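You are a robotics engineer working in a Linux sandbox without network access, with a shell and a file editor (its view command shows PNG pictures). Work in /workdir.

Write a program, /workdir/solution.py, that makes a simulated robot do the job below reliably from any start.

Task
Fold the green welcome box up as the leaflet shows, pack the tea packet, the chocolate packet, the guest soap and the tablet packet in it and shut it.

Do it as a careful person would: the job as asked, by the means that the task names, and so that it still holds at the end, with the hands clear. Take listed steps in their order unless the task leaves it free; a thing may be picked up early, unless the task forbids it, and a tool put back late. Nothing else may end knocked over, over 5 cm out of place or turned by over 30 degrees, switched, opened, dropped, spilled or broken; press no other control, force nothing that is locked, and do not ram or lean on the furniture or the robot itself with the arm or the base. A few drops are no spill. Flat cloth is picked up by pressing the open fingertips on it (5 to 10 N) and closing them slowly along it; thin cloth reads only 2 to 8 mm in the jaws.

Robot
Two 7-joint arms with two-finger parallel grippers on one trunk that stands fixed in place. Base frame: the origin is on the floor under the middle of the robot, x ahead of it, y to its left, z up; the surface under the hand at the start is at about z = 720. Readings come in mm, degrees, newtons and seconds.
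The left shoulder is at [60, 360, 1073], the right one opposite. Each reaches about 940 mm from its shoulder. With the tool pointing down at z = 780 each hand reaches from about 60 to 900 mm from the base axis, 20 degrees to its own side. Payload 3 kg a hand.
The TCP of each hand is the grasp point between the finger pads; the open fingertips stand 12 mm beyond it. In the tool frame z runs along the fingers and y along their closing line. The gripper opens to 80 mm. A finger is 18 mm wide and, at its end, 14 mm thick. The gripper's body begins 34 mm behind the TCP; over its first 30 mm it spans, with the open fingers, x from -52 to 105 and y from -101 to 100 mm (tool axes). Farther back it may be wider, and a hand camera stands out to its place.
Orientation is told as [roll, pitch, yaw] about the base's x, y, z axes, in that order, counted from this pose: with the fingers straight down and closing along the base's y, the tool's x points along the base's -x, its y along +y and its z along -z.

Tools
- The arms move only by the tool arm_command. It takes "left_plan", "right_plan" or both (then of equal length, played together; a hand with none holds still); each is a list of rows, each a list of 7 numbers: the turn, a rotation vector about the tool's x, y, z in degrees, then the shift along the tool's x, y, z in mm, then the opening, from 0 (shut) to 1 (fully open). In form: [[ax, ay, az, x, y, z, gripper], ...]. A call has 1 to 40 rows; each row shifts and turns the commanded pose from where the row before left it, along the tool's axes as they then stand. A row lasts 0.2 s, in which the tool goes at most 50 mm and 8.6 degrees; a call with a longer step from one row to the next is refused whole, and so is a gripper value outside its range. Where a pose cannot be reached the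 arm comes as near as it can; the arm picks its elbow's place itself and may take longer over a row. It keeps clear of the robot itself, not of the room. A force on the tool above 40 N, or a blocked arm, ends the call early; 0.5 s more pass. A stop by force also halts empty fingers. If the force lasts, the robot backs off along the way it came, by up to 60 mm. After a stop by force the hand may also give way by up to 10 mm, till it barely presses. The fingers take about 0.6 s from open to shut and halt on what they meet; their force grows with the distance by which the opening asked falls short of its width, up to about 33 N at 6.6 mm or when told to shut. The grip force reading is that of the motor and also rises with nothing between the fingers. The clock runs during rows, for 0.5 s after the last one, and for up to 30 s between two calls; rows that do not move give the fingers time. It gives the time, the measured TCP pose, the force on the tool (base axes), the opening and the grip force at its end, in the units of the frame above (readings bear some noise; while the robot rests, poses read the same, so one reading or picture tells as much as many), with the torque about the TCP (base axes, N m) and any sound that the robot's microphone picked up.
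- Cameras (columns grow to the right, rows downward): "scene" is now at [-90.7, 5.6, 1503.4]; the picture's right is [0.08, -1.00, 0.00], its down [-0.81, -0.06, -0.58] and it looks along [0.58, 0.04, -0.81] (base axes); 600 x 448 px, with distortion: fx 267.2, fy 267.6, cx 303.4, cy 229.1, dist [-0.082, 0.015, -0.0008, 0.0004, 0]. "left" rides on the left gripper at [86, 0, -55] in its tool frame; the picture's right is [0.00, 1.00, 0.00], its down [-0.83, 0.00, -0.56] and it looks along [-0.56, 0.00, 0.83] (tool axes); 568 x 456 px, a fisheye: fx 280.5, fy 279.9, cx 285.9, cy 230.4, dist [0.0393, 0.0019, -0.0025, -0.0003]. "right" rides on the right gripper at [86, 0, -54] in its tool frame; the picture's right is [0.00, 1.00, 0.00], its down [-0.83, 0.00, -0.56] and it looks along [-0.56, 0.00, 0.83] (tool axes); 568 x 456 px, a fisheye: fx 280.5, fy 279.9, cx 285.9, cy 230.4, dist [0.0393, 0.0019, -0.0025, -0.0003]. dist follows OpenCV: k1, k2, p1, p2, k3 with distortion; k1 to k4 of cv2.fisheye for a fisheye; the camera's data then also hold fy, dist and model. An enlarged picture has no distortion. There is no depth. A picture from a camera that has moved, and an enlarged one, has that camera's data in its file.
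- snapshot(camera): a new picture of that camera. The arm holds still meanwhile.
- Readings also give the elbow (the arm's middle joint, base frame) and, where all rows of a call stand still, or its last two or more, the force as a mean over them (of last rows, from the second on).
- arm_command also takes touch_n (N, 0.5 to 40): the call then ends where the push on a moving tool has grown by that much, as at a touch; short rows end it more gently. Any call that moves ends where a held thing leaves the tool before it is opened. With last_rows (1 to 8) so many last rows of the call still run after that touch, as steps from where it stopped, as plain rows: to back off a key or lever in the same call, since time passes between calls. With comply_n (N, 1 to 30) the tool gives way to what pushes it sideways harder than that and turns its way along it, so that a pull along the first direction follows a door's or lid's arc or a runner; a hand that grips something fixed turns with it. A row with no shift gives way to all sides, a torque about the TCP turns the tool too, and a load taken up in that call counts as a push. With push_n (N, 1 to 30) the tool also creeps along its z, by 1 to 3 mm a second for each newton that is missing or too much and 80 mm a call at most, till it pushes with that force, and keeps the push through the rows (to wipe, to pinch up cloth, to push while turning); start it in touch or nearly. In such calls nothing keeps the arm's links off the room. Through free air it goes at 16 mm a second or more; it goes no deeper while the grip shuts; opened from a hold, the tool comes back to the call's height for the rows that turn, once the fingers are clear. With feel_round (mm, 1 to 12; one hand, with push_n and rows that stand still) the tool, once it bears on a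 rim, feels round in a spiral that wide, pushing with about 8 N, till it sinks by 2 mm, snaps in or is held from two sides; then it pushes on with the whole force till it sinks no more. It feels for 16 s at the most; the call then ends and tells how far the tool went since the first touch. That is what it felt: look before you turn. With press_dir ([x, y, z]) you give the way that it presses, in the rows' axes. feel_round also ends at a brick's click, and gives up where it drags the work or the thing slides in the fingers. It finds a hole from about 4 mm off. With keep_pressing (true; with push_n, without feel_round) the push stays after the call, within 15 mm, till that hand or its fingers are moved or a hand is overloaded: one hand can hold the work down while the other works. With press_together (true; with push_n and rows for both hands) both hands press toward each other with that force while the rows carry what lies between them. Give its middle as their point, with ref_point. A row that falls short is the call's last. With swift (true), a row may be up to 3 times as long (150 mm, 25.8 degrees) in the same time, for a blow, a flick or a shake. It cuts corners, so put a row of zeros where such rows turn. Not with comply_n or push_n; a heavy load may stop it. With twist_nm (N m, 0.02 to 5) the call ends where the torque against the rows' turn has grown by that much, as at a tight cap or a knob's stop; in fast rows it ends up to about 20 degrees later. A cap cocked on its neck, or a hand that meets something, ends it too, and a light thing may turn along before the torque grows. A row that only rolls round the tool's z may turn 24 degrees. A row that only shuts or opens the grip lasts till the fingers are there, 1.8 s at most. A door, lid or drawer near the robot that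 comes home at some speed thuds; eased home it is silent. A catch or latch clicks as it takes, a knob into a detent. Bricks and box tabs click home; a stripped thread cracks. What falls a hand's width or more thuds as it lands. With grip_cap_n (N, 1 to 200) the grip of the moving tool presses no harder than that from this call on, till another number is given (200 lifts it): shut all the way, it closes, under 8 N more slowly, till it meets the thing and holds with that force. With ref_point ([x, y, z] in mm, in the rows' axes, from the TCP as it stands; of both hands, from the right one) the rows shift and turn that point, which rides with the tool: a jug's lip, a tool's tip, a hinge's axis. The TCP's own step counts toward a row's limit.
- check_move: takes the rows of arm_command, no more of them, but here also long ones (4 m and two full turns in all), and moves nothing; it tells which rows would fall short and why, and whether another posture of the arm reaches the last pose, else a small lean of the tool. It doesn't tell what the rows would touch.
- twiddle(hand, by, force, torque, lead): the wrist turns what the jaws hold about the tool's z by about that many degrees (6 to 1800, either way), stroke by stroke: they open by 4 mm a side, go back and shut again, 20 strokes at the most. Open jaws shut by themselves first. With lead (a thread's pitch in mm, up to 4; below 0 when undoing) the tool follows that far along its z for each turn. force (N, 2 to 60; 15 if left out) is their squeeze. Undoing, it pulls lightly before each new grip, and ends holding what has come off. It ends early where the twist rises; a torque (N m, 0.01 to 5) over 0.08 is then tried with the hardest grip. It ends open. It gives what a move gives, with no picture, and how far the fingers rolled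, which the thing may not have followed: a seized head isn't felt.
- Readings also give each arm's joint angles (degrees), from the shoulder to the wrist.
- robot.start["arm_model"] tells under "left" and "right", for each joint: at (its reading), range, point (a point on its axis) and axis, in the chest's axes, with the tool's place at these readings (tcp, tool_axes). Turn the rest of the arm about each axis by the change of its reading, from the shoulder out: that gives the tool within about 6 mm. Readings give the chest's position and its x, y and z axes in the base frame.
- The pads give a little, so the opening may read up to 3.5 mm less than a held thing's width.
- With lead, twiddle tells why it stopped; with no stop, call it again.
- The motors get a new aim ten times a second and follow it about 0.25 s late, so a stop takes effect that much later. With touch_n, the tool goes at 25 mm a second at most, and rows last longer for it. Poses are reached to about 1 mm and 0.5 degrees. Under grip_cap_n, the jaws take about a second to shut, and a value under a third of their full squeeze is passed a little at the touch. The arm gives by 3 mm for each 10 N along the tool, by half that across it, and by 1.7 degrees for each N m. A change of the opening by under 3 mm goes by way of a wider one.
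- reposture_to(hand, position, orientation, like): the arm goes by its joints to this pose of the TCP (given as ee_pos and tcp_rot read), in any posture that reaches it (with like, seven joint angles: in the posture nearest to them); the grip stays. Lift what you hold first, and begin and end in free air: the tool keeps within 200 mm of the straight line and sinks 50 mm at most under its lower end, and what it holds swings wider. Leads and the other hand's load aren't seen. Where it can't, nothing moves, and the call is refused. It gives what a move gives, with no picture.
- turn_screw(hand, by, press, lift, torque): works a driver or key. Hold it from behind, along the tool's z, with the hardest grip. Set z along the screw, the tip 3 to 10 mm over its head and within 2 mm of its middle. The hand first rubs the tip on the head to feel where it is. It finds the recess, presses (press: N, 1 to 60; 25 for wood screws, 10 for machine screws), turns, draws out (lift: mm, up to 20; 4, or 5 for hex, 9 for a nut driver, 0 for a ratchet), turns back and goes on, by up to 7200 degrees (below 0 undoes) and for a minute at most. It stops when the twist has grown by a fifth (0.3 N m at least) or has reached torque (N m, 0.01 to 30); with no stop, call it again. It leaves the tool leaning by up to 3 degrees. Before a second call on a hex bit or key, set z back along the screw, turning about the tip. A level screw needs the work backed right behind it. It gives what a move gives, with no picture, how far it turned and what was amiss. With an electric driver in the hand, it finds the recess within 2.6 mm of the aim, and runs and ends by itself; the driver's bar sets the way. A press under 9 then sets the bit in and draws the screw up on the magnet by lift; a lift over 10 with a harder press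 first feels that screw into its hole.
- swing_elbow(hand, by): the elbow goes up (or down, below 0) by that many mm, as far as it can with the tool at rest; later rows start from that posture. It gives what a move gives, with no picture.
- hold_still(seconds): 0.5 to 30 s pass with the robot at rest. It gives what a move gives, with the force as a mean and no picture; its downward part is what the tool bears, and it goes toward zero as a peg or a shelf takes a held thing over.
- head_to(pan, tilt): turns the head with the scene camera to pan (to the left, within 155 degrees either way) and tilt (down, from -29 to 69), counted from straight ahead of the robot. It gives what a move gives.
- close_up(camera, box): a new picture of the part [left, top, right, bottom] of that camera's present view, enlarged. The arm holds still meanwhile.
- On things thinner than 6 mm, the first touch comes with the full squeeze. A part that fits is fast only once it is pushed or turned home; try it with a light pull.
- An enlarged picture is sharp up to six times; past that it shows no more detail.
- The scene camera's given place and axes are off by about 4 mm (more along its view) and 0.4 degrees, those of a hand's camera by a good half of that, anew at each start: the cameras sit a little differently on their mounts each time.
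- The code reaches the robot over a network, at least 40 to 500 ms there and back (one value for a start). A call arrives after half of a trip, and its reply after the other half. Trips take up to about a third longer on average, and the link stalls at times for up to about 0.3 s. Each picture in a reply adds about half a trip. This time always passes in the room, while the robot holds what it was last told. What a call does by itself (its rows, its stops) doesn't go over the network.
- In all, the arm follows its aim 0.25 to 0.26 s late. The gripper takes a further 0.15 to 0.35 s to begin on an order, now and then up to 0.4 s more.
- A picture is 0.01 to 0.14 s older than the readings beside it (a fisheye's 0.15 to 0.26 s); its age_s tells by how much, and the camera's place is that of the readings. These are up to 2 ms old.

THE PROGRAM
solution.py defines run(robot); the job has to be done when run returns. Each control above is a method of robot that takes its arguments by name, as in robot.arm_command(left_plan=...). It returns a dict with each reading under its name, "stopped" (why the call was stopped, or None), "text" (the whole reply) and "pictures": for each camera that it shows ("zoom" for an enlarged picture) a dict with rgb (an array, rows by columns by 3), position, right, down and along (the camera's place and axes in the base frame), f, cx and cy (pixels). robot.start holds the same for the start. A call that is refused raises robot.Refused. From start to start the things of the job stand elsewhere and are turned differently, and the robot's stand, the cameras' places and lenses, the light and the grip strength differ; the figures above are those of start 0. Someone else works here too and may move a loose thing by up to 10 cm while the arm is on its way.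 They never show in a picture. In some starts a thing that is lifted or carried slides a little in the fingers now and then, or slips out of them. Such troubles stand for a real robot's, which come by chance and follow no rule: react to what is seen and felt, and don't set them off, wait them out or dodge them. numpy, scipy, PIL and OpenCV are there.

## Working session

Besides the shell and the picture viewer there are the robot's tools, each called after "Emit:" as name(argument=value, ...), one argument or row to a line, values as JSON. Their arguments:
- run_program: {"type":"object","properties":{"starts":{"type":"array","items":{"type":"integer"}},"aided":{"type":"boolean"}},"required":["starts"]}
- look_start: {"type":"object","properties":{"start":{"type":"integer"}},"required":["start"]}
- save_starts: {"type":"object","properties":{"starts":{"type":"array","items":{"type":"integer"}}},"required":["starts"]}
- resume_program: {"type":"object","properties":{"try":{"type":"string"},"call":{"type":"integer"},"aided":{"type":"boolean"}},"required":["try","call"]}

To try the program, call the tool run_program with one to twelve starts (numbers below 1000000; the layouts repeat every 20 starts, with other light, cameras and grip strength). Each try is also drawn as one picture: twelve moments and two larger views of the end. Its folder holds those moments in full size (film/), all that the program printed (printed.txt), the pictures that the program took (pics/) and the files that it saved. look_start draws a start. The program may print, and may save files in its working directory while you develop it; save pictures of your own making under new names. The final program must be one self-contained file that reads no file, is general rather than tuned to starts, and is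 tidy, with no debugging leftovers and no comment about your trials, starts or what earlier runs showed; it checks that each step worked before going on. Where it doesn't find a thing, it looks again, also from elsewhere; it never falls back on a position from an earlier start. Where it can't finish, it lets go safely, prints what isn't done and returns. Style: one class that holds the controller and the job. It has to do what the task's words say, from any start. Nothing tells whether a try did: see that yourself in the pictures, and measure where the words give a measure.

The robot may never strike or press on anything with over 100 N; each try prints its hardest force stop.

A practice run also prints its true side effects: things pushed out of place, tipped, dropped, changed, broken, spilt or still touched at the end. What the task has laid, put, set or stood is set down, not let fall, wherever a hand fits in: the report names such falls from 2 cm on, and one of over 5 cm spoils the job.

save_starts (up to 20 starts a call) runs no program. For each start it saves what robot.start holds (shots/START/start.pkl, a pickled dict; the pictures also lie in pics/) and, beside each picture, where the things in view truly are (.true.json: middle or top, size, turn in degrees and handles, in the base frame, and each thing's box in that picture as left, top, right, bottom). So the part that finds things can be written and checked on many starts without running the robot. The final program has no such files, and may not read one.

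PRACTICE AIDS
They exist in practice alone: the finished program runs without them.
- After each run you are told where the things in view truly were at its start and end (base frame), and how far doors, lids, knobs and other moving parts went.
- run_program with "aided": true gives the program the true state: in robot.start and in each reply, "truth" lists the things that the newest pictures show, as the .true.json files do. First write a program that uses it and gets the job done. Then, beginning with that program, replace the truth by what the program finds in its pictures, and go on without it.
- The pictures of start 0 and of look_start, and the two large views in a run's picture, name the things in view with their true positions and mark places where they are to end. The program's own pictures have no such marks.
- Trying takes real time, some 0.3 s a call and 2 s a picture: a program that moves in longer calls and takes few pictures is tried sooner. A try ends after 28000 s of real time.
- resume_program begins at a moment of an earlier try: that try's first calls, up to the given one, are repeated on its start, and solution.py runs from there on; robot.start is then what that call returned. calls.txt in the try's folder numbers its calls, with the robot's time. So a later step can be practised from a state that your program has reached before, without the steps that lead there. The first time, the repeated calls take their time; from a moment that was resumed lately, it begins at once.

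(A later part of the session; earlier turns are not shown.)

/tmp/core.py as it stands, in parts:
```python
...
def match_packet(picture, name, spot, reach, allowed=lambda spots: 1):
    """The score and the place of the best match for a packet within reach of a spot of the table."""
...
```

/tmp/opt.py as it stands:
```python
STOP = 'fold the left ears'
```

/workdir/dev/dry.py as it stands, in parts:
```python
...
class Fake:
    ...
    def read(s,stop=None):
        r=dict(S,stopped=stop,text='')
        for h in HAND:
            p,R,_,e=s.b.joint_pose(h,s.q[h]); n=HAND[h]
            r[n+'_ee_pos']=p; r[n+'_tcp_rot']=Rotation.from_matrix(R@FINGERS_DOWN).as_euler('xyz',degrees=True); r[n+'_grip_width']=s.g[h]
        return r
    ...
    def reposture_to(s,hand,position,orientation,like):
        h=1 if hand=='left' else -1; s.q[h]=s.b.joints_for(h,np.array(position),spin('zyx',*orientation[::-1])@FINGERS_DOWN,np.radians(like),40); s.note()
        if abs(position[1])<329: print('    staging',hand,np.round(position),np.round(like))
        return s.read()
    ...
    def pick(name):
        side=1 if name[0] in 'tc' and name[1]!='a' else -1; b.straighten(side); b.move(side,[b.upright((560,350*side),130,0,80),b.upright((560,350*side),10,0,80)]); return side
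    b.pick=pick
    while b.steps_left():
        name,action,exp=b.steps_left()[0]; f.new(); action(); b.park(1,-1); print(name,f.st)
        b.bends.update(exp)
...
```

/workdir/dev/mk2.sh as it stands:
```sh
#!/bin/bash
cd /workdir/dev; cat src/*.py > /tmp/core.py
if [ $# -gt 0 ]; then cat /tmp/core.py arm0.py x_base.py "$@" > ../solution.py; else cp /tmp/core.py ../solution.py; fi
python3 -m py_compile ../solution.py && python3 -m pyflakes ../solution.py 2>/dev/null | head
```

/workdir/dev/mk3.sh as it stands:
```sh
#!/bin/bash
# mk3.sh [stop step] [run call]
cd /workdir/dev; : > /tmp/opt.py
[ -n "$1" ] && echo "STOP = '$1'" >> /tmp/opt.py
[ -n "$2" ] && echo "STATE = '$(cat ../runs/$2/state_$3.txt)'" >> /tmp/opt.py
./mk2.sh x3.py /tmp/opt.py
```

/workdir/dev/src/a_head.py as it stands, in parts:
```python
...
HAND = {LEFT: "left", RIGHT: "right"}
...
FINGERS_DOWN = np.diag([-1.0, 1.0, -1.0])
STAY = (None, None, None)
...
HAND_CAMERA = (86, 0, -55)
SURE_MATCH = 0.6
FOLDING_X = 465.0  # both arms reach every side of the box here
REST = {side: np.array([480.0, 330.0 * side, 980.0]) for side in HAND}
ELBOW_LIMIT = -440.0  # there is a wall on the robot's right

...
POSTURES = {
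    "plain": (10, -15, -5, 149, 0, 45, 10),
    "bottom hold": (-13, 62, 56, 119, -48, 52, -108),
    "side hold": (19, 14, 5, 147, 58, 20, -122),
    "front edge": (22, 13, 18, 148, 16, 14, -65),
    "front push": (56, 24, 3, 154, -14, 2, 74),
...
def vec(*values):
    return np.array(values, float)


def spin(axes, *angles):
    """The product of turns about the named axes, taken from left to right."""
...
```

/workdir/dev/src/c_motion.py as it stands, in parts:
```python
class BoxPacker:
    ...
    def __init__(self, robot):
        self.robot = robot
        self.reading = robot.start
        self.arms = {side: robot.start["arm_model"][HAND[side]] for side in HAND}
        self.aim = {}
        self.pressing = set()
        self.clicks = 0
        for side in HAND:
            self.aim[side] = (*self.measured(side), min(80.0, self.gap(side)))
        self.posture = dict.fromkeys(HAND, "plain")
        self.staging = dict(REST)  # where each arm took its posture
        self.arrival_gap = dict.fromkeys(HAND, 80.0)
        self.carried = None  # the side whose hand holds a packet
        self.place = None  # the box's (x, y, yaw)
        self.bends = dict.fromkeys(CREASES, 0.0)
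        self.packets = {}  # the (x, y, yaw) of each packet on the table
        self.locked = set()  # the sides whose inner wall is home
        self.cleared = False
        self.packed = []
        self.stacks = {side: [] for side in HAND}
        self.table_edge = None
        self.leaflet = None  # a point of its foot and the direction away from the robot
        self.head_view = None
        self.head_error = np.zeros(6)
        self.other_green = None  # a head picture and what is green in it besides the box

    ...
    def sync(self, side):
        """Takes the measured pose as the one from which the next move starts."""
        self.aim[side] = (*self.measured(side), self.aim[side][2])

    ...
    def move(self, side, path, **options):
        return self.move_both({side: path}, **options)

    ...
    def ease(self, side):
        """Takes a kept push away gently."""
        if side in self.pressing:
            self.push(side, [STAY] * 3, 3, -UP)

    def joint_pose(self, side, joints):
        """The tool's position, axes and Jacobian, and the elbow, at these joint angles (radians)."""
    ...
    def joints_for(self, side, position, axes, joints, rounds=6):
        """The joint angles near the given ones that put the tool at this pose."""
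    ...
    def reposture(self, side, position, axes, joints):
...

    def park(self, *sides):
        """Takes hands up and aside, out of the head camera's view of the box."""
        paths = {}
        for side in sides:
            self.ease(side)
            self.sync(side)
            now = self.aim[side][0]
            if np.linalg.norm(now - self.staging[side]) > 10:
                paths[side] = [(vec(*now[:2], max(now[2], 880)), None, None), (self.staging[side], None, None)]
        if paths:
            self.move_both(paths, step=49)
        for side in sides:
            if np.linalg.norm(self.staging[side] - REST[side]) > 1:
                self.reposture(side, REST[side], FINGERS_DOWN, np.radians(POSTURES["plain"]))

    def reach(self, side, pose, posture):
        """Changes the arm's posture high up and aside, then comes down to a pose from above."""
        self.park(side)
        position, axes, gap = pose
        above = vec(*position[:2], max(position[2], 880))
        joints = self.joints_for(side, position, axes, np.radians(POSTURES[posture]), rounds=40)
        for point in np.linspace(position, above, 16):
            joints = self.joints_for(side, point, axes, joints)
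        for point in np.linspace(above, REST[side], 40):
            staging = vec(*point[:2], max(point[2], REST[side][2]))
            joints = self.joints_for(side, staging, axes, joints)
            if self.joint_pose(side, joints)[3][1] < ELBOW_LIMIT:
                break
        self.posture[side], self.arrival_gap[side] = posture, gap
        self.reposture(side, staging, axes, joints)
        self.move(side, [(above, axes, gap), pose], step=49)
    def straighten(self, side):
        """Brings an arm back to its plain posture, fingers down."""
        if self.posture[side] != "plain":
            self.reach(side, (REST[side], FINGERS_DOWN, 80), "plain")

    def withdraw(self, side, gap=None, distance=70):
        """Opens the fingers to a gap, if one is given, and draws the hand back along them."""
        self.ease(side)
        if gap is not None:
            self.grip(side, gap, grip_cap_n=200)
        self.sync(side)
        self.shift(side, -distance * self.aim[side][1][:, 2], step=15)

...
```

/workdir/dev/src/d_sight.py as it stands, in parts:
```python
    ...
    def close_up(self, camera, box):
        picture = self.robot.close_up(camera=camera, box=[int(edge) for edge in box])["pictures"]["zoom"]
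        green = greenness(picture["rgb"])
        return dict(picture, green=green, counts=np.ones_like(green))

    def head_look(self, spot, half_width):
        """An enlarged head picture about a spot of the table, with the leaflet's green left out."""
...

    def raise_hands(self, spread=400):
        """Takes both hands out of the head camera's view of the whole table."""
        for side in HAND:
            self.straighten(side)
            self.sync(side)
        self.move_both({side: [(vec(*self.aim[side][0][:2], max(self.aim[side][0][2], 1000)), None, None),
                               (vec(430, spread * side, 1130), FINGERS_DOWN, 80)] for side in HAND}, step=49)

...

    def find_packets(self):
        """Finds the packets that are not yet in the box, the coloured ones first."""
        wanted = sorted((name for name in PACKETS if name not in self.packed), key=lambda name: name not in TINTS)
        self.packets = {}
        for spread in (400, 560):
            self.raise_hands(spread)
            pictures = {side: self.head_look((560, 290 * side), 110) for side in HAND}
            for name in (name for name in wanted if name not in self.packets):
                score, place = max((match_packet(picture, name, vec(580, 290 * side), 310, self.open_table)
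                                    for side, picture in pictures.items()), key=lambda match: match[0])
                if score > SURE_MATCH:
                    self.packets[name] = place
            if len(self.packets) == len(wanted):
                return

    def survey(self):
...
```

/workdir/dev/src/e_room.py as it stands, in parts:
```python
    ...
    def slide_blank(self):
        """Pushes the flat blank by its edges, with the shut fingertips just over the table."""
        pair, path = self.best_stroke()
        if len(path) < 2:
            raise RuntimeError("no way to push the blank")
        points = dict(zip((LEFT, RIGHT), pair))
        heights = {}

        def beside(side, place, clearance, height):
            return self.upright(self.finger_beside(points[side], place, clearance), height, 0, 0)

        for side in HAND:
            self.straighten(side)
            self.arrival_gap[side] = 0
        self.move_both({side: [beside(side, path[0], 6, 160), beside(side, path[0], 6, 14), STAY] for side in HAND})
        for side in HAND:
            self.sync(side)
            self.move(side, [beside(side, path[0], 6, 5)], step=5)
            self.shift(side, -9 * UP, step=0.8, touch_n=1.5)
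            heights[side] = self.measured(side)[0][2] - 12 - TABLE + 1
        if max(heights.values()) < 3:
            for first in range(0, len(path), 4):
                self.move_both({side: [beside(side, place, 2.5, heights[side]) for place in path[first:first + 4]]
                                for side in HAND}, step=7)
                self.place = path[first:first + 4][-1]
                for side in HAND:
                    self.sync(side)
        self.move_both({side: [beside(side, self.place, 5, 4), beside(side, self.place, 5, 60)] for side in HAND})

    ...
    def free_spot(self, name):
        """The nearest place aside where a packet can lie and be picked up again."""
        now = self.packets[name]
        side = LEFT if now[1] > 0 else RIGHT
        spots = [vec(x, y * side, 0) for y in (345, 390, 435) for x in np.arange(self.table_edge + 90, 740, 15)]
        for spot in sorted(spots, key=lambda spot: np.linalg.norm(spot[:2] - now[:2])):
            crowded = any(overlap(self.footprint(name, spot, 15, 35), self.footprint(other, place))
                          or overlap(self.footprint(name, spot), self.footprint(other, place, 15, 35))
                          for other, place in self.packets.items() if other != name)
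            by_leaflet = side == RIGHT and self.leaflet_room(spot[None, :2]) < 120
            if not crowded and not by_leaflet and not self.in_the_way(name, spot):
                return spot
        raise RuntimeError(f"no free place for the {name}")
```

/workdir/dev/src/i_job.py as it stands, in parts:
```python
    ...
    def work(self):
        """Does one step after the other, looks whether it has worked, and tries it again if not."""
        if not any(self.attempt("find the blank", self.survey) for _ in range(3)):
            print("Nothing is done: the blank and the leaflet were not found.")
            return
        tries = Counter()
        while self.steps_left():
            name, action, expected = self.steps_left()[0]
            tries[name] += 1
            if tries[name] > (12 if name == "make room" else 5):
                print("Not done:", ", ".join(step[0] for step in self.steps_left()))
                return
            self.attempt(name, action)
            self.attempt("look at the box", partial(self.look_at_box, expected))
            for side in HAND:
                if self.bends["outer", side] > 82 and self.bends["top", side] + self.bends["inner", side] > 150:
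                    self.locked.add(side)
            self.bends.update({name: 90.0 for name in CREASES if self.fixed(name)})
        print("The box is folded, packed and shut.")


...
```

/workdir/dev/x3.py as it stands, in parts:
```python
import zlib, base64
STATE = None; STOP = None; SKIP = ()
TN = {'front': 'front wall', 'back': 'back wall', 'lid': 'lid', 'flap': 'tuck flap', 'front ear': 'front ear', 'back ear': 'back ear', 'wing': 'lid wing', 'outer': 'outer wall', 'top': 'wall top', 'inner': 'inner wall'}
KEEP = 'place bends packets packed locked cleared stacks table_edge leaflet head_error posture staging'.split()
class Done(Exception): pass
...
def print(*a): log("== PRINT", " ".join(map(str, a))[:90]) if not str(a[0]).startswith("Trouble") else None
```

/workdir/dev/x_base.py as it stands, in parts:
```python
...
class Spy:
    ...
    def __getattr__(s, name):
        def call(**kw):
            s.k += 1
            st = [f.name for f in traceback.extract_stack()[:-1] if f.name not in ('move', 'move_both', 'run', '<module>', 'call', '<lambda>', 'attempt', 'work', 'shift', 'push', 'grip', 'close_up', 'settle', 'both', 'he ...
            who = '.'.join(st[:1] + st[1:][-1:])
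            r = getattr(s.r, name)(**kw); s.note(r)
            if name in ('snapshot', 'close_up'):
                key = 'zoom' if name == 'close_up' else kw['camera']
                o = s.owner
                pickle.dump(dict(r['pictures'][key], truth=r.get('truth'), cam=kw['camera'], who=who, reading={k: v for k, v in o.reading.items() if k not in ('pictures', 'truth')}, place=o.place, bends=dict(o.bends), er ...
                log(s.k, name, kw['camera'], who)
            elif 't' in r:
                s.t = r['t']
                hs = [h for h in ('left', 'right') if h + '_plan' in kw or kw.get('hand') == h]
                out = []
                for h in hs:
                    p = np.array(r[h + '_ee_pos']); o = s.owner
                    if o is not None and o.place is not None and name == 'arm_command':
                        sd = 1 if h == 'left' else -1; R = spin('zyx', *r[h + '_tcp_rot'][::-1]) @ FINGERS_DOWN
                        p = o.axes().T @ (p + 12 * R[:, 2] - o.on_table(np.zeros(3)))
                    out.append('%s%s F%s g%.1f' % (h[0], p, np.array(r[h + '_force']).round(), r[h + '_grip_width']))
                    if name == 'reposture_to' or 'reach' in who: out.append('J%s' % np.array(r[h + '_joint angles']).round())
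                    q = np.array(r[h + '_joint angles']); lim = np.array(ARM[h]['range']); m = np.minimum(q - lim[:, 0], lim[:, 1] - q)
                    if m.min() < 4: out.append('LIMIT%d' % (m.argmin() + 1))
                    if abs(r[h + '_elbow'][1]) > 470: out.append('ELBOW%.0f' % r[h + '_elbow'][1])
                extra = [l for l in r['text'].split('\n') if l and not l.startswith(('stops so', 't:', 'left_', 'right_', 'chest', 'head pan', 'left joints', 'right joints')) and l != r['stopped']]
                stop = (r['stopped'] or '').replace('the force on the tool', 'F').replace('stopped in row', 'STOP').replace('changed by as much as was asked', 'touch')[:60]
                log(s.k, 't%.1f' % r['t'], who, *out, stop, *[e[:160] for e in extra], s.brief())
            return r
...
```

View /workdir/all.png

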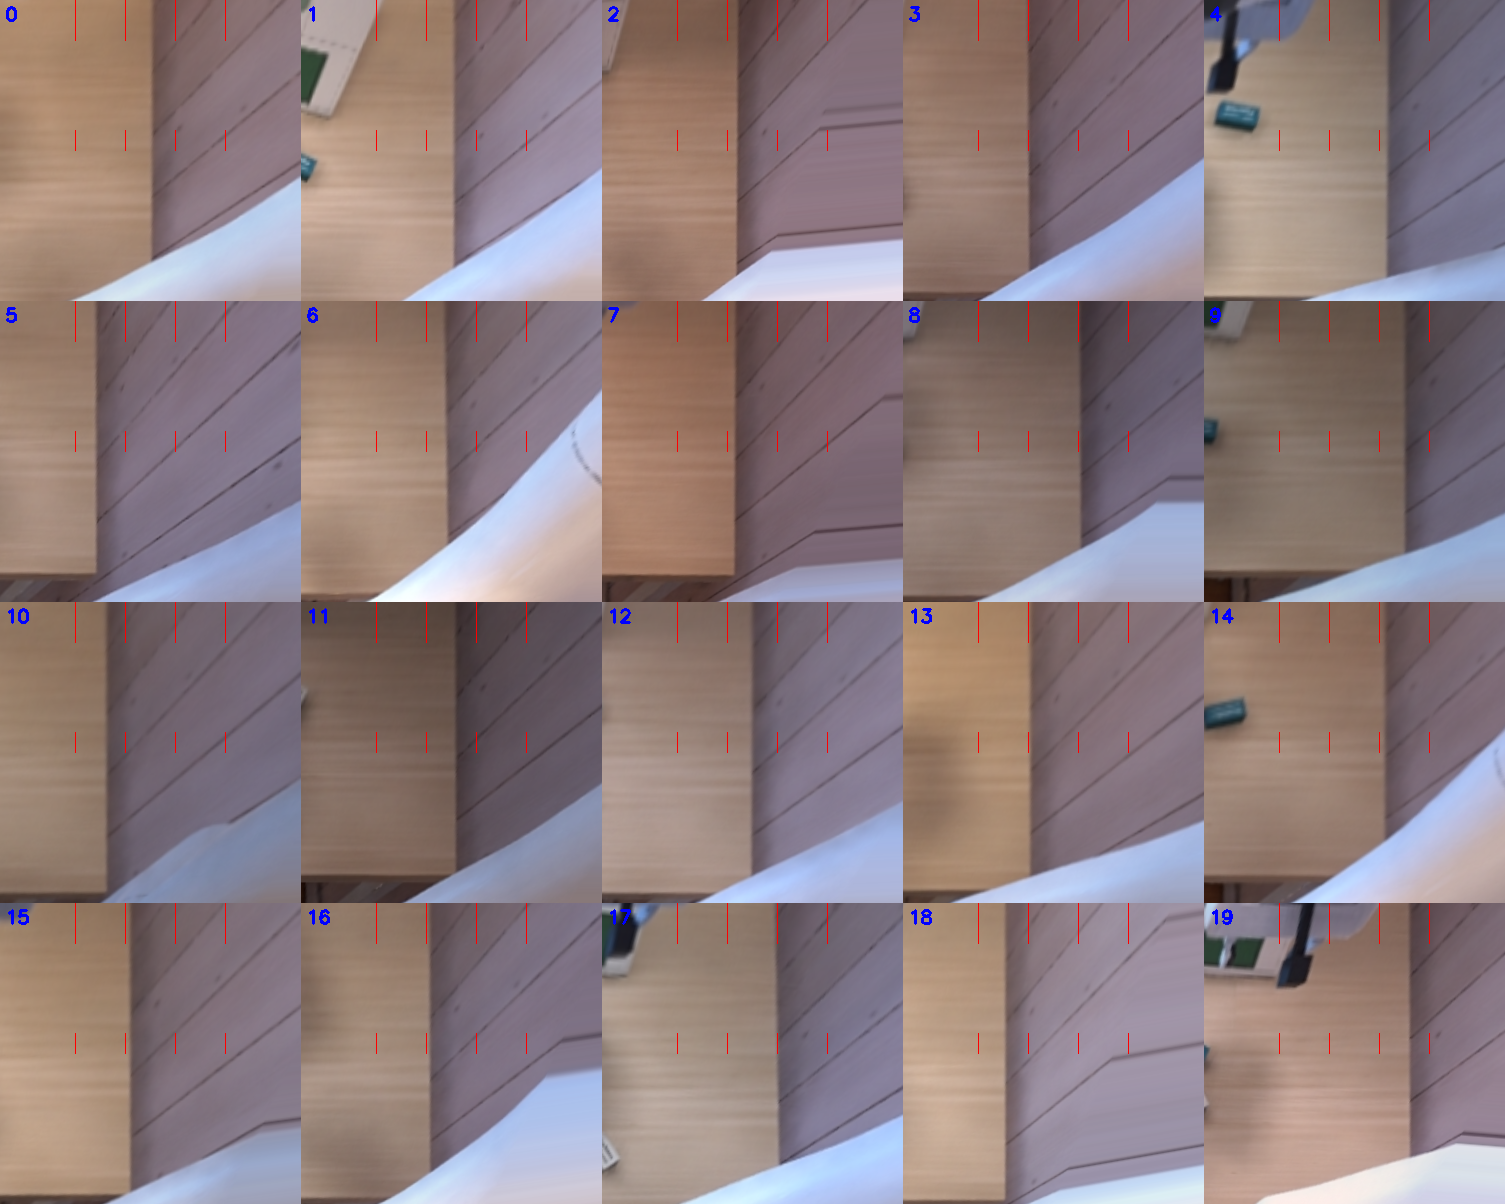

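```bash
cd /workdir/dev; python3 - <<'E'
s=open('src/c_motion.py').read()
a=s.index("    def park"); b=s.index("    def withdraw")
s=s[:a]+'''    def park(self, *sides):
        """Takes hands up and aside into the plain posture, out of the head camera's view of the box."""
        for side in sides:
            self.ease(side)
            self.sync(side)
            now = self.aim[side][0]
            if np.linalg.norm(now - REST[side]) > 10:
                self.move(side, [(vec(*now[:2], max(now[2], 880)), None, None), (self.staging[side], None, None)],
                          step=49)
                self.reposture(side, REST[side], FINGERS_DOWN, np.radians(POSTURES["plain"]))

    def reach(self, side, pose, posture):
        """Changes the arm's posture high up and aside, then comes down to a pose from above."""
        self.park(side)
        position, axes, gap = pose
        above = vec(*position[:2], max(position[2], 880))
        aside = vec(np.clip(above[0], 420, 560), side * np.clip(side * above[1] + 50, 190, 260), REST[side][2])
        joints = self.joints_for(side, position, axes, np.radians(POSTURES[posture]), rounds=40)
        for point in np.linspace(position, above, 16):
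            joints = self.joints_for(side, point, axes, joints)
        for point in np.linspace(above, aside, 30):
            staging = vec(*point[:2], aside[2])
            joints = self.joints_for(side, staging, axes, joints)
            if self.joint_pose(side, joints)[3][1] < ELBOW_LIMIT:
                break
        self.arrival_gap[side] = gap
        self.reposture(side, staging, axes, joints)
        self.move(side, [(above, axes, gap), pose], step=49)

'''+s[b:]
s=s.replace('''        self.posture = dict.fromkeys(HAND, "plain")\n''','')
open('src/c_motion.py','w').write(s)
s=open('src/a_head.py').read()
s=s.replace("[480.0, 330.0 * side, 980.0]","[470.0, 290.0 * side, 1010.0]").replace("ELBOW_LIMIT = -440.0","ELBOW_LIMIT = -430.0")
open('src/a_head.py','w').write(s)
s=open('src/d_sight.py').read()
s=s.replace("def raise_hands(self, spread=400)","def raise_hands(self)").replace("            self.straighten(side)\n","").replace("spread * side","380 * side")
s=s.replace('''        for spread in (400, 560):
            self.raise_hands(spread)
            pictures = {side: self.head_look((560, 290 * side), 110) for side in HAND}
            for name in (name for name in wanted if name not in self.packets):
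                score, place = max((match_packet(picture, name, vec(580, 290 * side), 310, self.open_table)
                                    for side, picture in pictures.items()), key=lambda match: match[0])
                if score > SURE_MATCH:
                    self.packets[name] = place
            if len(self.packets) == len(wanted):
                return
''','''        for views in (self.head_views, self.hand_views):
            pictures = list(views())
            for name in (name for name in wanted if name not in self.packets):
                score, place = max((match_packet(picture, name, spot, reach, self.open_table)
                                    for picture, spot, reach in pictures), key=lambda match: match[0])
                if score > SURE_MATCH:
                    self.packets[name] = place
            if len(self.packets) == len(wanted):
                return
''')
s=s.replace('''    def find_packets(self):''','''    def head_views(self):
        """Pictures of both halves of the table, each with its middle and its reach."""
        self.raise_hands()
        for side in HAND:
            yield self.head_look((560, 290 * side), 110), vec(580, 290 * side), 310

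    def hand_views(self):
        """The same from the hands' cameras, which also see behind the box."""
        axes = spin("y", 15) @ FINGERS_DOWN
        for side in HAND:
            for spot in (vec(450, 330 * side), vec(660, 330 * side), vec(660, 100 * side)):
                self.move(side, [(vec(spot[0] - 130, spot[1], 1150) - axes @ HAND_CAMERA, axes, 80), STAY], step=49)
                yield self.close_up(HAND[side], (110, 20, 460, 285)), spot, 200
            self.park(side)

    def find_packets(self):''')
open('src/d_sight.py','w').write(s)
s=open('src/e_room.py').read()
s=s.replace('''        for side in HAND:
            self.straighten(side)
            self.arrival_gap[side] = 0
''','''        self.arrival_gap = dict.fromkeys(HAND, 0)
''').replace("for y in (345, 390, 435) for x","for y in (335, 370, 405) for x")
open('src/e_room.py','w').write(s)
s=open('src/f_packets.py').read()
s=s.replace("            self.straighten(side)\n","")
open('src/f_packets.py','w').write(s)
s=open('x3.py').read()
s=s.replace("head_error posture staging'","head_error'")
open('x3.py','w').write(s)
s=open('dry.py').read()
s=s.replace(" b.straighten(side);","").replace("if abs(position[1])<329: print('    staging',hand,np.round(position),np.round(like))","if abs(position[1])<189: print('    staging',hand,np.round(position),np.round(like))").replace("b.park(1,-1); print","el=round(b.joint_pose(-1,f.q[-1])[3][1]); b.park(1,-1); print").replace("print(name,f.st)","print(name,el,f.st)")
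open('dry.py','w').write(s)
s=open('x_base.py').read()
s=s.replace("if abs(r[h + '_elbow'][1]) > 470","if r[h + '_elbow'][1] < -440")
open('x_base.py','w').write(s)
E
python3 dry.py
```

```text
    staging right [ 426.  -20. 1010.] [ -39.   43.   88.  117.  -25.   78. -117.]
lift the front edge -378 {'wr': 230, 'el': -433, 'm1': (14, 4), 'm-1': (26, 4), 'err': 0, 'fast': 9, 'rows': 112}
fold the front wall -288 {'wr': 244, 'el': -372, 'm1': (0, 1), 'm-1': (12, 4), 'err': 59, 'fast': 31, 'rows': 84}
fold the back wall -288 {'wr': 243, 'el': -372, 'm1': (26, 4), 'm-1': (12, 4), 'err': 0, 'fast': 13, 'rows': 138}
make room -113 {'wr': 431, 'el': -368, 'm1': (26, 4), 'm-1': (9, 1), 'err': 0, 'fast': 10, 'rows': 36}
fold the left ears -285 {'wr': 365, 'el': -379, 'm1': (17, 4), 'm-1': (22, 4), 'err': 0, 'fast': 15, 'rows': 108}
fold the right ears -255 {'wr': 365, 'el': -449, 'm1': (22, 4), 'm-1': (17, 4), 'err': 0, 'fast': 15, 'rows': 108}
raise the left wall -163 {'wr': 214, 'el': -368, 'm1': (11, 4), 'm-1': (0, 1), 'err': 2, 'fast': 37, 'rows': 108}
raise the right wall -344 {'wr': 214, 'el': -397, 'm1': (0, 1), 'm-1': (11, 4), 'err': 2, 'fast': 37, 'rows': 108}
roll in the right wall -257 {'wr': 219, 'el': -409, 'm1': (8, 6), 'm-1': (20, 4), 'err': 0, 'fast': 28, 'rows': 171}
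roll in the left wall -363 {'wr': 234, 'el': -491, 'm1': (20, 4), 'm-1': (15, 4), 'err': 0, 'fast': 39, 'rows': 110}
pack the tea packet -368 {'wr': 349, 'el': -368, 'm1': (18, 4), 'm-1': (26, 4), 'err': 0, 'fast': 6, 'rows': 44}
pack the chocolate packet -368 {'wr': 353, 'el': -368, 'm1': (18, 4), 'm-1': (26, 4), 'err': 0, 'fast': 6, 'rows': 43}
pack the guest soap -258 {'wr': 354, 'el': -401, 'm1': (26, 4), 'm-1': (18, 4), 'err': 0, 'fast': 6, 'rows': 43}
pack the tablet packet -259 {'wr': 357, 'el': -401, 'm1': (26, 4), 'm-1': (18, 4), 'err': 0, 'fast': 6, 'rows': 43}
fold the flap -362 {'wr': 404, 'el': -491, 'm1': (21, 4), 'm-1': (15, 4), 'err': 0, 'fast': 39, 'rows': 70}
fold the left wing -362 {'wr': 378, 'el': -491, 'm1': (24, 5), 'm-1': (15, 4), 'err': 0, 'fast': 39, 'rows': 69}
fold the right wing -326 {'wr': 275, 'el': -370, 'm1': (4, 4), 'm-1': (24, 5), 'err': 0, 'fast': 10, 'rows': 88}
lower the lid -285 {'wr': 541, 'el': -379, 'm1': (17, 4), 'm-1': (17, 4), 'err': 0, 'fast': 7, 'rows': 58}
shut the lid -354 {'wr': 300, 'el': -426, 'm1': (9, 4), 'm-1': (26, 4), 'err': 0, 'fast': 28, 'rows': 87}
```

```bash
cd /workdir/dev; sed -i 's/(12 if name == "make room" else 5)/(3 * TRIES if name == "make room" else TRIES)/' src/i_job.py; sed -i 's/^SURE_MATCH = 0.6/SURE_MATCH = 0.6\nTRIES = 5/' src/a_head.py; sed -i 's/^STATE = None; STOP = None; SKIP = ()/STATE = None; STOP = None; SKIP = (); TRIES = 3/' x3.py; ./mk3.sh
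```

```text
(no output)
```

Emit:
run_program(
  starts=[21,23,25,27],
  aided=true,
)

```text
start 21: the program crashed; ended at 2 s after 1 calls; force stops 0; side effects: none; picture: runs/082_start21/film.png
truly, at the start (base frame, mm): green welcome box middle [361.0, 70.0, 721.0], turned -114.0 degrees; tea packet middle [567.0, 378.0, 731.0], turned 121.0 degrees; green welcome box inside top [364.0, 68.0, 723.0], turned -114.0 degrees; chocolate packet middle [639.0, 247.0, 728.0], turned 138.0 degrees; guest soap middle [503.0, -205.0, 729.0], turned 59.0 degrees; tablet packet middle [530.0, -331.0, 729.0], turned -112.0 degrees; green welcome box left inner wall middle [439.0, 246.0, 721.0], turned to 0.0 degrees (shut 90.0, open 0.0); green welcome box left wall top middle [426.0, 217.0, 721.0], turned to 0.0 degrees (shut 90.0, open 0.0); green welcome box left outer wall middle [413.0, 187.0, 721.0], turned to -0.0 degrees (shut 90.0, open 0.0); green welcome box right lid wing middle [473.0, -99.0, 721.0], turned to 0.0 degrees (shut 90.0, open 0.0); green welcome box left back ear middle [487.0, 145.0, 721.0], turned to 0.0 degrees (shut 90.0, open 0.0); welcome box leaflet middle [769.0, -225.0, 853.0], turned -104.0 degrees; green welcome box left front ear middle [332.0, 214.0, 721.0], turned to -0.0 degrees (shut 90.0, open 0.0); green welcome box tuck flap middle [590.0, -32.0, 721.0], turned to -0.0 degrees (shut 90.0, open 0.0); green welcome box lid middle [516.0, 1.0, 721.0], turned to -0.0 degrees (shut 90.0, open 0.0); green welcome box right back ear middle [389.0, -74.0, 721.0], turned to 0.0 degrees (shut 90.0, open 0.0)
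truly, at the end (base frame, mm): green welcome box middle [361.0, 70.0, 721.0], turned -114.0 degrees; tea packet middle [567.0, 378.0, 731.0], turned 121.0 degrees; green welcome box inside top [364.0, 68.0, 723.0], turned -114.0 degrees; chocolate packet middle [639.0, 247.0, 728.0], turned 138.0 degrees; guest soap middle [503.0, -205.0, 729.0], turned 59.0 degrees; tablet packet middle [530.0, -331.0, 729.0], turned -112.0 degrees; green welcome box left inner wall middle [439.0, 246.0, 721.0], turned to 0.0 degrees (shut 90.0, open 0.0); green welcome box left wall top middle [426.0, 217.0, 721.0], turned to 0.0 degrees (shut 90.0, open 0.0)
truly, parts that move: green welcome box left inner wall turns from 90 (shut) to 0 (open) degrees: 0 at the start, 0 to 0 on the way, 0 at the end; green welcome box left wall top turns from 90 (shut) to 0 (open) degrees: 0 at the start, 0 to 0 on the way, 0 at the end; green welcome box left outer wall turns from 90 (shut) to 0 (open) degrees: -0 at the start, -0 to -0 on the way, -0 at the end; green welcome box right lid wing turns from 90 (shut) to 0 (open) degrees: 0 at the start, 0 to 0 on the way, 0 at the end; green welcome box left back ear turns from 90 (shut) to 0 (open) degrees: 0 at the start, 0 to 0 on the way, 0 at the end; green welcome box left front ear turns from 90 (shut) to 0 (open) degrees: -0 at the start, -0 to -0 on the way, -0 at the end; green welcome box tuck flap turns from 90 (shut) to 0 (open) degrees: -0 at the start, -0 to -0 on the way, -0 at the end; green welcome box lid turns from 90 (shut) to 0 (open) degrees: -0 at the start, -0 to -0 on the way, -0 at the end
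 for _ in range(3)):
           ~~~^^^^^^^^^^^^^^^^^^^^^^^^^^^^^^^^^^^^^^^^^^^^^^^^^^^^^^^^^^^^^^^
  File "solution.py", line 1432, in <genexpr>
    if not any(self.attempt("find the blank", self.survey) for _ in range(3)):
               ~~~~~~~~~~~~^^^^^^^^^^^^^^^^^^^^^^^^^^^^^^^
  File "solution.py", line 1543, in attempt
    return super().attempt(name, action)
           ~~~~~~~~~~~~~~~^^^^^^^^^^^^^^
  File "solution.py", line 1422, in attempt
    action()
    ~~~~~~^^
  File "solution.py", line 1526, in survey
    super().survey(); log('==   edge %.0f' % s.table_edge, 'leaflet', s.leaflet[0], '%.1f' % np.degrees(np.arcsin(s.leaflet[1][1])))
    ~~~~~~~~~~~~~~^^
  File "solution.py", line 729, in survey
    self.raise_hands()
    ~~~~~~~~~~~~~~~~^^
  File "solution.py", line 586, in raise_hands
    self.move_both({side: [(vec(*self.aim[side][0][:2], max(self.aim[side][0][2], 1000)), None, None),
    ~~~~~~~~~~~~~~^^^^^^^^^^^^^^^^^^^^^^^^^^^^^^^^^^^^^^^^^^^^^^^^^^^^^^^^^^^^^^^^^^^^^^^^^^^^^^^^^^^^
                           (vec(430, 380 * side, 1130), FINGERS_DOWN, 80)] for side in HAND}, step=49)
                           ^^^^^^^^^^^^^^^^^^^^^^^^^^^^^^^^^^^^^^^^^^^^^^^^^^^^^^^^^^^^^^^^^^^^^^^^^^^
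  File "solution.py", line 392, in move_both
    self.reading = self.robot.arm_command(**plans, **options)
                   ~~~~~~~~~~~~~~~~~~~~~~^^^^^^^^^^^^^^^^^^^^
  File "solution.py", line 1499, in call
    log(s.k, 't%.1f' % r['t'], who, *out, stop, *[e[:160] for e in extra], s.brief())
    ~~~^^^^^^^^^^^^^^^^^^^^^^^^^^^^^^^^^^^^^^^^^^^^^^^^^^^^^^^^^^^^^^^^^^^^^^^^^^^^^^
  File "solution.py", line 1460, in log
    def log(*a): print(*a, file=_log, flush=True)
                 ~~~~~^^^^^^^^^^^^^^^^^^^^^^^^^^^
TypeError: print() got an unexpected keyword argument 'file'

During handling of the above exception, another exception occurred:

Traceback (most recent call last):
  File "solution.py", line 1549, in run
    except Exception: log('== CRASH', traceback.format_exc()); raise
                      ~~~^^^^^^^^^^^^^^^^^^^^^^^^^^^^^^^^^^^^
  File "solution.py", line 1460, in log
    def log(*a): print(*a, file=_log, flush=True)
                 ~~~~~^^^^^^^^^^^^^^^^^^^^^^^^^^^
TypeError: print() got an unexpected keyword argument 'file'

start 23: the program crashed; ended at 2 s after 1 calls; force stops 0; side effects: none; picture: runs/082_start23/film.png
truly, at the start (base frame, mm): green welcome box middle [447.0, 24.0, 721.0], turned -6.0 degrees; tea packet middle [718.0, 220.0, 731.0], turned 105.0 degrees; green welcome box inside top [448.0, 28.0, 723.0], turned -6.0 degrees; chocolate packet middle [698.0, 352.0, 728.0], turned 2.0 degrees; guest soap middle [469.0, -322.0, 729.0], turned 5.0 degrees; tablet packet middle [592.0, -278.0, 729.0], turned 77.0 degrees; green welcome box right lid wing middle [573.0, 183.0, 721.0], turned to 0.0 degrees (shut 90.0, open 0.0); green welcome box right back ear middle [575.0, 96.0, 721.0], turned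 to 0.0 degrees (shut 90.0, open 0.0); green welcome box lid middle [465.0, 194.0, 721.0], turned to -0.0 degrees (shut 90.0, open 0.0); green welcome box tuck flap middle [474.0, 274.0, 721.0], turned to -0.0 degrees (shut 90.0, open 0.0); green welcome box back wall middle [456.0, 110.0, 721.0], turned to -0.0 degrees (shut 90.0, open 0.0); green welcome box right front ear middle [558.0, -73.0, 721.0], turned to -0.0 degrees (shut 90.0, open 0.0); green welcome box front wall middle [438.0, -61.0, 721.0], turned to 0.0 degrees (shut 90.0, open 0.0); green welcome box right outer wall middle [575.0, 11.0, 721.0], turned to -0.0 degrees (shut 90.0, open 0.0); green welcome box right wall top middle [607.0, 7.0, 721.0], turned to 0.0 degrees (shut 90.0, open 0.0); green welcome box right inner wall middle [640.0, 4.0, 721.0], turned to 0.0 degrees (shut 90.0, open 0.0)
truly, at the end (base frame, mm): green welcome box middle [447.0, 24.0, 721.0], turned -6.0 degrees; tea packet middle [718.0, 220.0, 731.0], turned 105.0 degrees; green welcome box inside top [448.0, 28.0, 723.0], turned -6.0 degrees; chocolate packet middle [698.0, 352.0, 728.0], turned 2.0 degrees; guest soap middle [469.0, -322.0, 729.0], turned 5.0 degrees; tablet packet middle [592.0, -278.0, 729.0], turned 77.0 degrees; green welcome box tuck flap middle [474.0, 274.0, 721.0], turned to -0.0 degrees (shut 90.0, open 0.0); green welcome box left lid wing middle [357.0, 206.0, 721.0], turned to 0.0 degrees (shut 90.0, open 0.0)
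truly, parts that move: green welcome box right lid wing turns from 90 (shut) to 0 (open) degrees: 0 at the start, 0 to 0 on the way, 0 at the end; green welcome box right back ear turns from 90 (shut) to 0 (open) degrees: 0 at the start, 0 to 0 on the way, 0 at the end; green welcome box lid turns from 90 (shut) to 0 (open) degrees: -0 at the start, -0 to -0 on the way, -0 at the end; green welcome box tuck flap turns from 90 (shut) to 0 (open) degrees: -0 at the start, -0 to -0 on the way, -0 at the end; green welcome box back wall turns from 90 (shut) to 0 (open) degrees: -0 at the start, -0 to -0 on the way, -0 at the end; green welcome box right front ear turns from 90 (shut) to 0 (open) degrees: -0 at the start, -0 to -0 on the way, -0 at the end; green welcome box front wall turns from 90 (shut) to 0 (open) degrees: 0 at the start, 0 to 0 on the way, 0 at the end; green welcome box right outer wall turns from 90 (shut) to 0 (open) degrees: -0 at the start, -0 to -0 on the way, -0 at the end
 for _ in range(3)):
           ~~~^^^^^^^^^^^^^^^^^^^^^^^^^^^^^^^^^^^^^^^^^^^^^^^^^^^^^^^^^^^^^^^
  File "solution.py", line 1432, in <genexpr>
    if not any(self.attempt("find the blank", self.survey) for _ in range(3)):
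               ~~~~~~~~~~~~^^^^^^^^^^^^^^^^^^^^^^^^^^^^^^^
  File "solution.py", line 1543, in attempt
    return super().attempt(name, action)
           ~~~~~~~~~~~~~~~^^^^^^^^^^^^^^
  File "solution.py", line 1422, in attempt
    action()
    ~~~~~~^^
  File "solution.py", line 1526, in survey
    super().survey(); log('==   edge %.0f' % s.table_edge, 'leaflet', s.leaflet[0], '%.1f' % np.degrees(np.arcsin(s.leaflet[1][1])))
    ~~~~~~~~~~~~~~^^
  File "solution.py", line 729, in survey
    self.raise_hands()
    ~~~~~~~~~~~~~~~~^^
  File "solution.py", line 586, in raise_hands
    self.move_both({side: [(vec(*self.aim[side][0][:2], max(self.aim[side][0][2], 1000)), None, None),
    ~~~~~~~~~~~~~~^^^^^^^^^^^^^^^^^^^^^^^^^^^^^^^^^^^^^^^^^^^^^^^^^^^^^^^^^^^^^^^^^^^^^^^^^^^^^^^^^^^^
                           (vec(430, 380 * side, 1130), FINGERS_DOWN, 80)] for side in HAND}, step=49)
                           ^^^^^^^^^^^^^^^^^^^^^^^^^^^^^^^^^^^^^^^^^^^^^^^^^^^^^^^^^^^^^^^^^^^^^^^^^^^
  File "solution.py", line 392, in move_both
    self.reading = self.robot.arm_command(**plans, **options)
                   ~~~~~~~~~~~~~~~~~~~~~~^^^^^^^^^^^^^^^^^^^^
  File "solution.py", line 1499, in call
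    log(s.k, 't%.1f' % r['t'], who, *out, stop, *[e[:160] for e in extra], s.brief())
    ~~~^^^^^^^^^^^^^^^^^^^^^^^^^^^^^^^^^^^^^^^^^^^^^^^^^^^^^^^^^^^^^^^^^^^^^^^^^^^^^^
  File "solution.py", line 1460, in log
    def log(*a): print(*a, file=_log, flush=True)
                 ~~~~~^^^^^^^^^^^^^^^^^^^^^^^^^^^
TypeError: print() got an unexpected keyword argument 'file'

During handling of the above exception, another exception occurred:

Traceback (most recent call last):
  File "solution.py", line 1549, in run
    except Exception: log('== CRASH', traceback.format_exc()); raise
                      ~~~^^^^^^^^^^^^^^^^^^^^^^^^^^^^^^^^^^^^
  File "solution.py", line 1460, in log
    def log(*a): print(*a, file=_log, flush=True)
                 ~~~~~^^^^^^^^^^^^^^^^^^^^^^^^^^^
TypeError: print() got an unexpected keyword argument 'file'

start 25: the program crashed; ended at 3 s after 1 calls; force stops 0; side effects: none; picture: runs/082_start25/film.png
truly, at the start (base frame, mm): green welcome box middle [442.0, 71.0, 721.0], turned -75.0 degrees; tea packet middle [597.0, 321.0, 731.0], turned -56.0 degrees; green welcome box inside top [446.0, 72.0, 723.0], turned -75.0 degrees; chocolate packet middle [723.0, 310.0, 728.0], turned 63.0 degrees; guest soap middle [610.0, -280.0, 729.0], turned 101.0 degrees; tablet packet middle [581.0, -175.0, 729.0], turned 103.0 degrees; welcome box leaflet middle [859.0, -75.0, 853.0], turned -101.0 degrees; green welcome box left back ear middle [493.0, 208.0, 721.0], turned to 0.0 degrees (shut 90.0, open 0.0); green welcome box left wall top middle [400.0, 226.0, 721.0], turned to 0.0 degrees (shut 90.0, open 0.0); green welcome box left outer wall middle [409.0, 194.0, 721.0], turned to -0.0 degrees (shut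 90.0, open 0.0); green welcome box left inner wall middle [392.0, 257.0, 721.0], turned to 0.0 degrees (shut 90.0, open 0.0); green welcome box left lid wing middle [579.0, 220.0, 721.0], turned to 0.0 degrees (shut 90.0, open 0.0); green welcome box right lid wing middle [636.0, 10.0, 721.0], turned to 0.0 degrees (shut 90.0, open 0.0); green welcome box right inner wall middle [492.0, -116.0, 721.0], turned to 0.0 degrees (shut 90.0, open 0.0); green welcome box back wall middle [525.0, 93.0, 721.0], turned to -0.0 degrees (shut 90.0, open 0.0); green welcome box right back ear middle [555.0, -23.0, 721.0], turned to 0.0 degrees (shut 90.0, open 0.0)
truly, at the end (base frame, mm): green welcome box middle [442.0, 71.0, 721.0], turned -75.0 degrees; tea packet middle [597.0, 321.0, 731.0], turned -56.0 degrees; green welcome box inside top [446.0, 72.0, 723.0], turned -75.0 degrees; chocolate packet middle [723.0, 310.0, 728.0], turned 63.0 degrees; guest soap middle [610.0, -280.0, 729.0], turned 101.0 degrees; tablet packet middle [581.0, -175.0, 729.0], turned 103.0 degrees; green welcome box left inner wall middle [392.0, 257.0, 721.0], turned to 0.0 degrees (shut 90.0, open 0.0); green welcome box left wall top middle [400.0, 226.0, 721.0], turned to 0.0 degrees (shut 90.0, open 0.0); green welcome box left back ear middle [493.0, 208.0, 721.0], turned to 0.0 degrees (shut 90.0, open 0.0); green welcome box left outer wall middle [409.0, 194.0, 721.0], turned to -0.0 degrees (shut 90.0, open 0.0)
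truly, parts that move: green welcome box left back ear turns from 90 (shut) to 0 (open) degrees: 0 at the start, 0 to 0 on the way, 0 at the end; green welcome box left wall top turns from 90 (shut) to 0 (open) degrees: 0 at the start, 0 to 0 on the way, 0 at the end; green welcome box left outer wall turns from 90 (shut) to 0 (open) degrees: -0 at the start, -0 to -0 on the way, -0 at the end; green welcome box left inner wall turns from 90 (shut) to 0 (open) degrees: 0 at the start, 0 to 0 on the way, 0 at the end; green welcome box left lid wing turns from 90 (shut) to 0 (open) degrees: 0 at the start, 0 to 0 on the way, 0 at the end; green welcome box right lid wing turns from 90 (shut) to 0 (open) degrees: 0 at the start, 0 to 0 on the way, 0 at the end; green welcome box right inner wall turns from 90 (shut) to 0 (open) degrees: 0 at the start, 0 to 0 on the way, 0 at the end; green welcome box back wall turns from 90 (shut) to 0 (open) degrees: -0 at the start, -0 to -0 on the way, -0 at the end
 for _ in range(3)):
           ~~~^^^^^^^^^^^^^^^^^^^^^^^^^^^^^^^^^^^^^^^^^^^^^^^^^^^^^^^^^^^^^^^
  File "solution.py", line 1432, in <genexpr>
    if not any(self.attempt("find the blank", self.survey) for _ in range(3)):
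               ~~~~~~~~~~~~^^^^^^^^^^^^^^^^^^^^^^^^^^^^^^^
  File "solution.py", line 1543, in attempt
    return super().attempt(name, action)
           ~~~~~~~~~~~~~~~^^^^^^^^^^^^^^
  File "solution.py", line 1422, in attempt
    action()
    ~~~~~~^^
  File "solution.py", line 1526, in survey
    super().survey(); log('==   edge %.0f' % s.table_edge, 'leaflet', s.leaflet[0], '%.1f' % np.degrees(np.arcsin(s.leaflet[1][1])))
    ~~~~~~~~~~~~~~^^
  File "solution.py", line 729, in survey
    self.raise_hands()
    ~~~~~~~~~~~~~~~~^^
  File "solution.py", line 586, in raise_hands
    self.move_both({side: [(vec(*self.aim[side][0][:2], max(self.aim[side][0][2], 1000)), None, None),
    ~~~~~~~~~~~~~~^^^^^^^^^^^^^^^^^^^^^^^^^^^^^^^^^^^^^^^^^^^^^^^^^^^^^^^^^^^^^^^^^^^^^^^^^^^^^^^^^^^^
                           (vec(430, 380 * side, 1130), FINGERS_DOWN, 80)] for side in HAND}, step=49)
                           ^^^^^^^^^^^^^^^^^^^^^^^^^^^^^^^^^^^^^^^^^^^^^^^^^^^^^^^^^^^^^^^^^^^^^^^^^^^
  File "solution.py", line 392, in move_both
    self.reading = self.robot.arm_command(**plans, **options)
                   ~~~~~~~~~~~~~~~~~~~~~~^^^^^^^^^^^^^^^^^^^^
  File "solution.py", line 1499, in call
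    log(s.k, 't%.1f' % r['t'], who, *out, stop, *[e[:160] for e in extra], s.brief())
    ~~~^^^^^^^^^^^^^^^^^^^^^^^^^^^^^^^^^^^^^^^^^^^^^^^^^^^^^^^^^^^^^^^^^^^^^^^^^^^^^^
  File "solution.py", line 1460, in log
    def log(*a): print(*a, file=_log, flush=True)
                 ~~~~~^^^^^^^^^^^^^^^^^^^^^^^^^^^
TypeError: print() got an unexpected keyword argument 'file'

During handling of the above exception, another exception occurred:

Traceback (most recent call last):
  File "solution.py", line 1549, in run
    except Exception: log('== CRASH', traceback.format_exc()); raise
                      ~~~^^^^^^^^^^^^^^^^^^^^^^^^^^^^^^^^^^^^
  File "solution.py", line 1460, in log
    def log(*a): print(*a, file=_log, flush=True)
                 ~~~~~^^^^^^^^^^^^^^^^^^^^^^^^^^^
TypeError: print() got an unexpected keyword argument 'file'

start 27: the program crashed; ended at 2 s after 1 calls; force stops 0; side effects: none; picture: runs/082_start27/film.png
truly, at the start (base frame, mm): green welcome box middle [641.0, 92.0, 721.0], turned 92.0 degrees; tea packet middle [540.0, 380.0, 731.0], turned 142.0 degrees; green welcome box inside top [637.0, 92.0, 723.0], turned 92.0 degrees; chocolate packet middle [645.0, 400.0, 728.0], turned -111.0 degrees; guest soap middle [526.0, -193.0, 729.0], turned -166.0 degrees; tablet packet middle [615.0, -268.0, 729.0], turned -122.0 degrees; green welcome box left back ear middle [560.0, -30.0, 721.0], turned to 0.0 degrees (shut 90.0, open 0.0); green welcome box right inner wall middle [634.0, 285.0, 721.0], turned to 0.0 degrees (shut 90.0, open 0.0); green welcome box left inner wall middle [647.0, -101.0, 721.0], turned to 0.0 degrees (shut 90.0, open 0.0); green welcome box left wall top middle [646.0, -69.0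, 721.0], turned to 0.0 degrees (shut 90.0, open 0.0); green welcome box right wall top middle [636.0, 253.0, 721.0], turned to 0.0 degrees (shut 90.0, open 0.0); green welcome box left lid wing middle [473.0, -22.0, 721.0], turned to 0.0 degrees (shut 90.0, open 0.0); green welcome box left outer wall middle [645.0, -36.0, 721.0], turned to -0.0 degrees (shut 90.0, open 0.0); green welcome box right outer wall middle [637.0, 220.0, 721.0], turned to -0.0 degrees (shut 90.0, open 0.0); green welcome box right back ear middle [552.0, 209.0, 721.0], turned to 0.0 degrees (shut 90.0, open 0.0); green welcome box right front ear middle [721.0, 215.0, 721.0], turned to -0.0 degrees (shut 90.0, open 0.0)
truly, at the end (base frame, mm): green welcome box middle [641.0, 92.0, 721.0], turned 92.0 degrees; tea packet middle [540.0, 380.0, 731.0], turned 142.0 degrees; green welcome box inside top [637.0, 92.0, 723.0], turned 92.0 degrees; chocolate packet middle [645.0, 400.0, 728.0], turned -111.0 degrees; guest soap middle [526.0, -193.0, 729.0], turned -166.0 degrees; tablet packet middle [615.0, -268.0, 729.0], turned -122.0 degrees; green welcome box right lid wing middle [466.0, 195.0, 721.0], turned to 0.0 degrees (shut 90.0, open 0.0)
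truly, parts that move: green welcome box left back ear turns from 90 (shut) to 0 (open) degrees: 0 at the start, 0 to 0 on the way, 0 at the end; green welcome box right inner wall turns from 90 (shut) to 0 (open) degrees: 0 at the start, 0 to 0 on the way, 0 at the end; green welcome box left inner wall turns from 90 (shut) to 0 (open) degrees: 0 at the start, 0 to 0 on the way, 0 at the end; green welcome box left wall top turns from 90 (shut) to 0 (open) degrees: 0 at the start, 0 to 0 on the way, 0 at the end; green welcome box right wall top turns from 90 (shut) to 0 (open) degrees: 0 at the start, 0 to 0 on the way, 0 at the end; green welcome box left lid wing turns from 90 (shut) to 0 (open) degrees: 0 at the start, 0 to 0 on the way, 0 at the end; green welcome box left outer wall turns from 90 (shut) to 0 (open) degrees: -0 at the start, -0 to -0 on the way, -0 at the end; green welcome box right outer wall turns from 90 (shut) to 0 (open) degrees: -0 at the start, -0 to -0 on the way, -0 at the end
 for _ in range(3)):
           ~~~^^^^^^^^^^^^^^^^^^^^^^^^^^^^^^^^^^^^^^^^^^^^^^^^^^^^^^^^^^^^^^^
  File "solution.py", line 1432, in <genexpr>
    if not any(self.attempt("find the blank", self.survey) for _ in range(3)):
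               ~~~~~~~~~~~~^^^^^^^^^^^^^^^^^^^^^^^^^^^^^^^
  File "solution.py", line 1543, in attempt
    return super().attempt(name, action)
           ~~~~~~~~~~~~~~~^^^^^^^^^^^^^^
  File "solution.py", line 1422, in attempt
    action()
    ~~~~~~^^
  File "solution.py", line 1526, in survey
    super().survey(); log('==   edge %.0f' % s.table_edge, 'leaflet', s.leaflet[0], '%.1f' % np.degrees(np.arcsin(s.leaflet[1][1])))
    ~~~~~~~~~~~~~~^^
  File "solution.py", line 729, in survey
    self.raise_hands()
    ~~~~~~~~~~~~~~~~^^
  File "solution.py", line 586, in raise_hands
    self.move_both({side: [(vec(*self.aim[side][0][:2], max(self.aim[side][0][2], 1000)), None, None),
    ~~~~~~~~~~~~~~^^^^^^^^^^^^^^^^^^^^^^^^^^^^^^^^^^^^^^^^^^^^^^^^^^^^^^^^^^^^^^^^^^^^^^^^^^^^^^^^^^^^
                           (vec(430, 380 * side, 1130), FINGERS_DOWN, 80)] for side in HAND}, step=49)
                           ^^^^^^^^^^^^^^^^^^^^^^^^^^^^^^^^^^^^^^^^^^^^^^^^^^^^^^^^^^^^^^^^^^^^^^^^^^^
  File "solution.py", line 392, in move_both
    self.reading = self.robot.arm_command(**plans, **options)
                   ~~~~~~~~~~~~~~~~~~~~~~^^^^^^^^^^^^^^^^^^^^
  File "solution.py", line 1499, in call
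    log(s.k, 't%.1f' % r['t'], who, *out, stop, *[e[:160] for e in extra], s.brief())
    ~~~^^^^^^^^^^^^^^^^^^^^^^^^^^^^^^^^^^^^^^^^^^^^^^^^^^^^^^^^^^^^^^^^^^^^^^^^^^^^^^
  File "solution.py", line 1460, in log
    def log(*a): print(*a, file=_log, flush=True)
                 ~~~~~^^^^^^^^^^^^^^^^^^^^^^^^^^^
TypeError: print() got an unexpected keyword argument 'file'

During handling of the above exception, another exception occurred:

Traceback (most recent call last):
  File "solution.py", line 1549, in run
    except Exception: log('== CRASH', traceback.format_exc()); raise
                      ~~~^^^^^^^^^^^^^^^^^^^^^^^^^^^^^^^^^^^^
  File "solution.py", line 1460, in log
    def log(*a): print(*a, file=_log, flush=True)
                 ~~~~~^^^^^^^^^^^^^^^^^^^^^^^^^^^
TypeError: print() got an unexpected keyword argument 'file'
```

```bash
cd /workdir/dev; sed -i "s/^def log(\*a): print(\*a, file=_log, flush=True)/def log(*a): _log.write(' '.join(map(str, a)) + '\\\\n'); _log.flush()/" x_base.py; sed -i "s/traceback.format_exc()); raise/traceback.format_exc()[-700:])/" x3.py; grep -n "def log" x_base.py; ./mk3.sh
```

```text
7:def log(*a): _log.write(' '.join(map(str, a)) + '\n'); _log.flush()
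```

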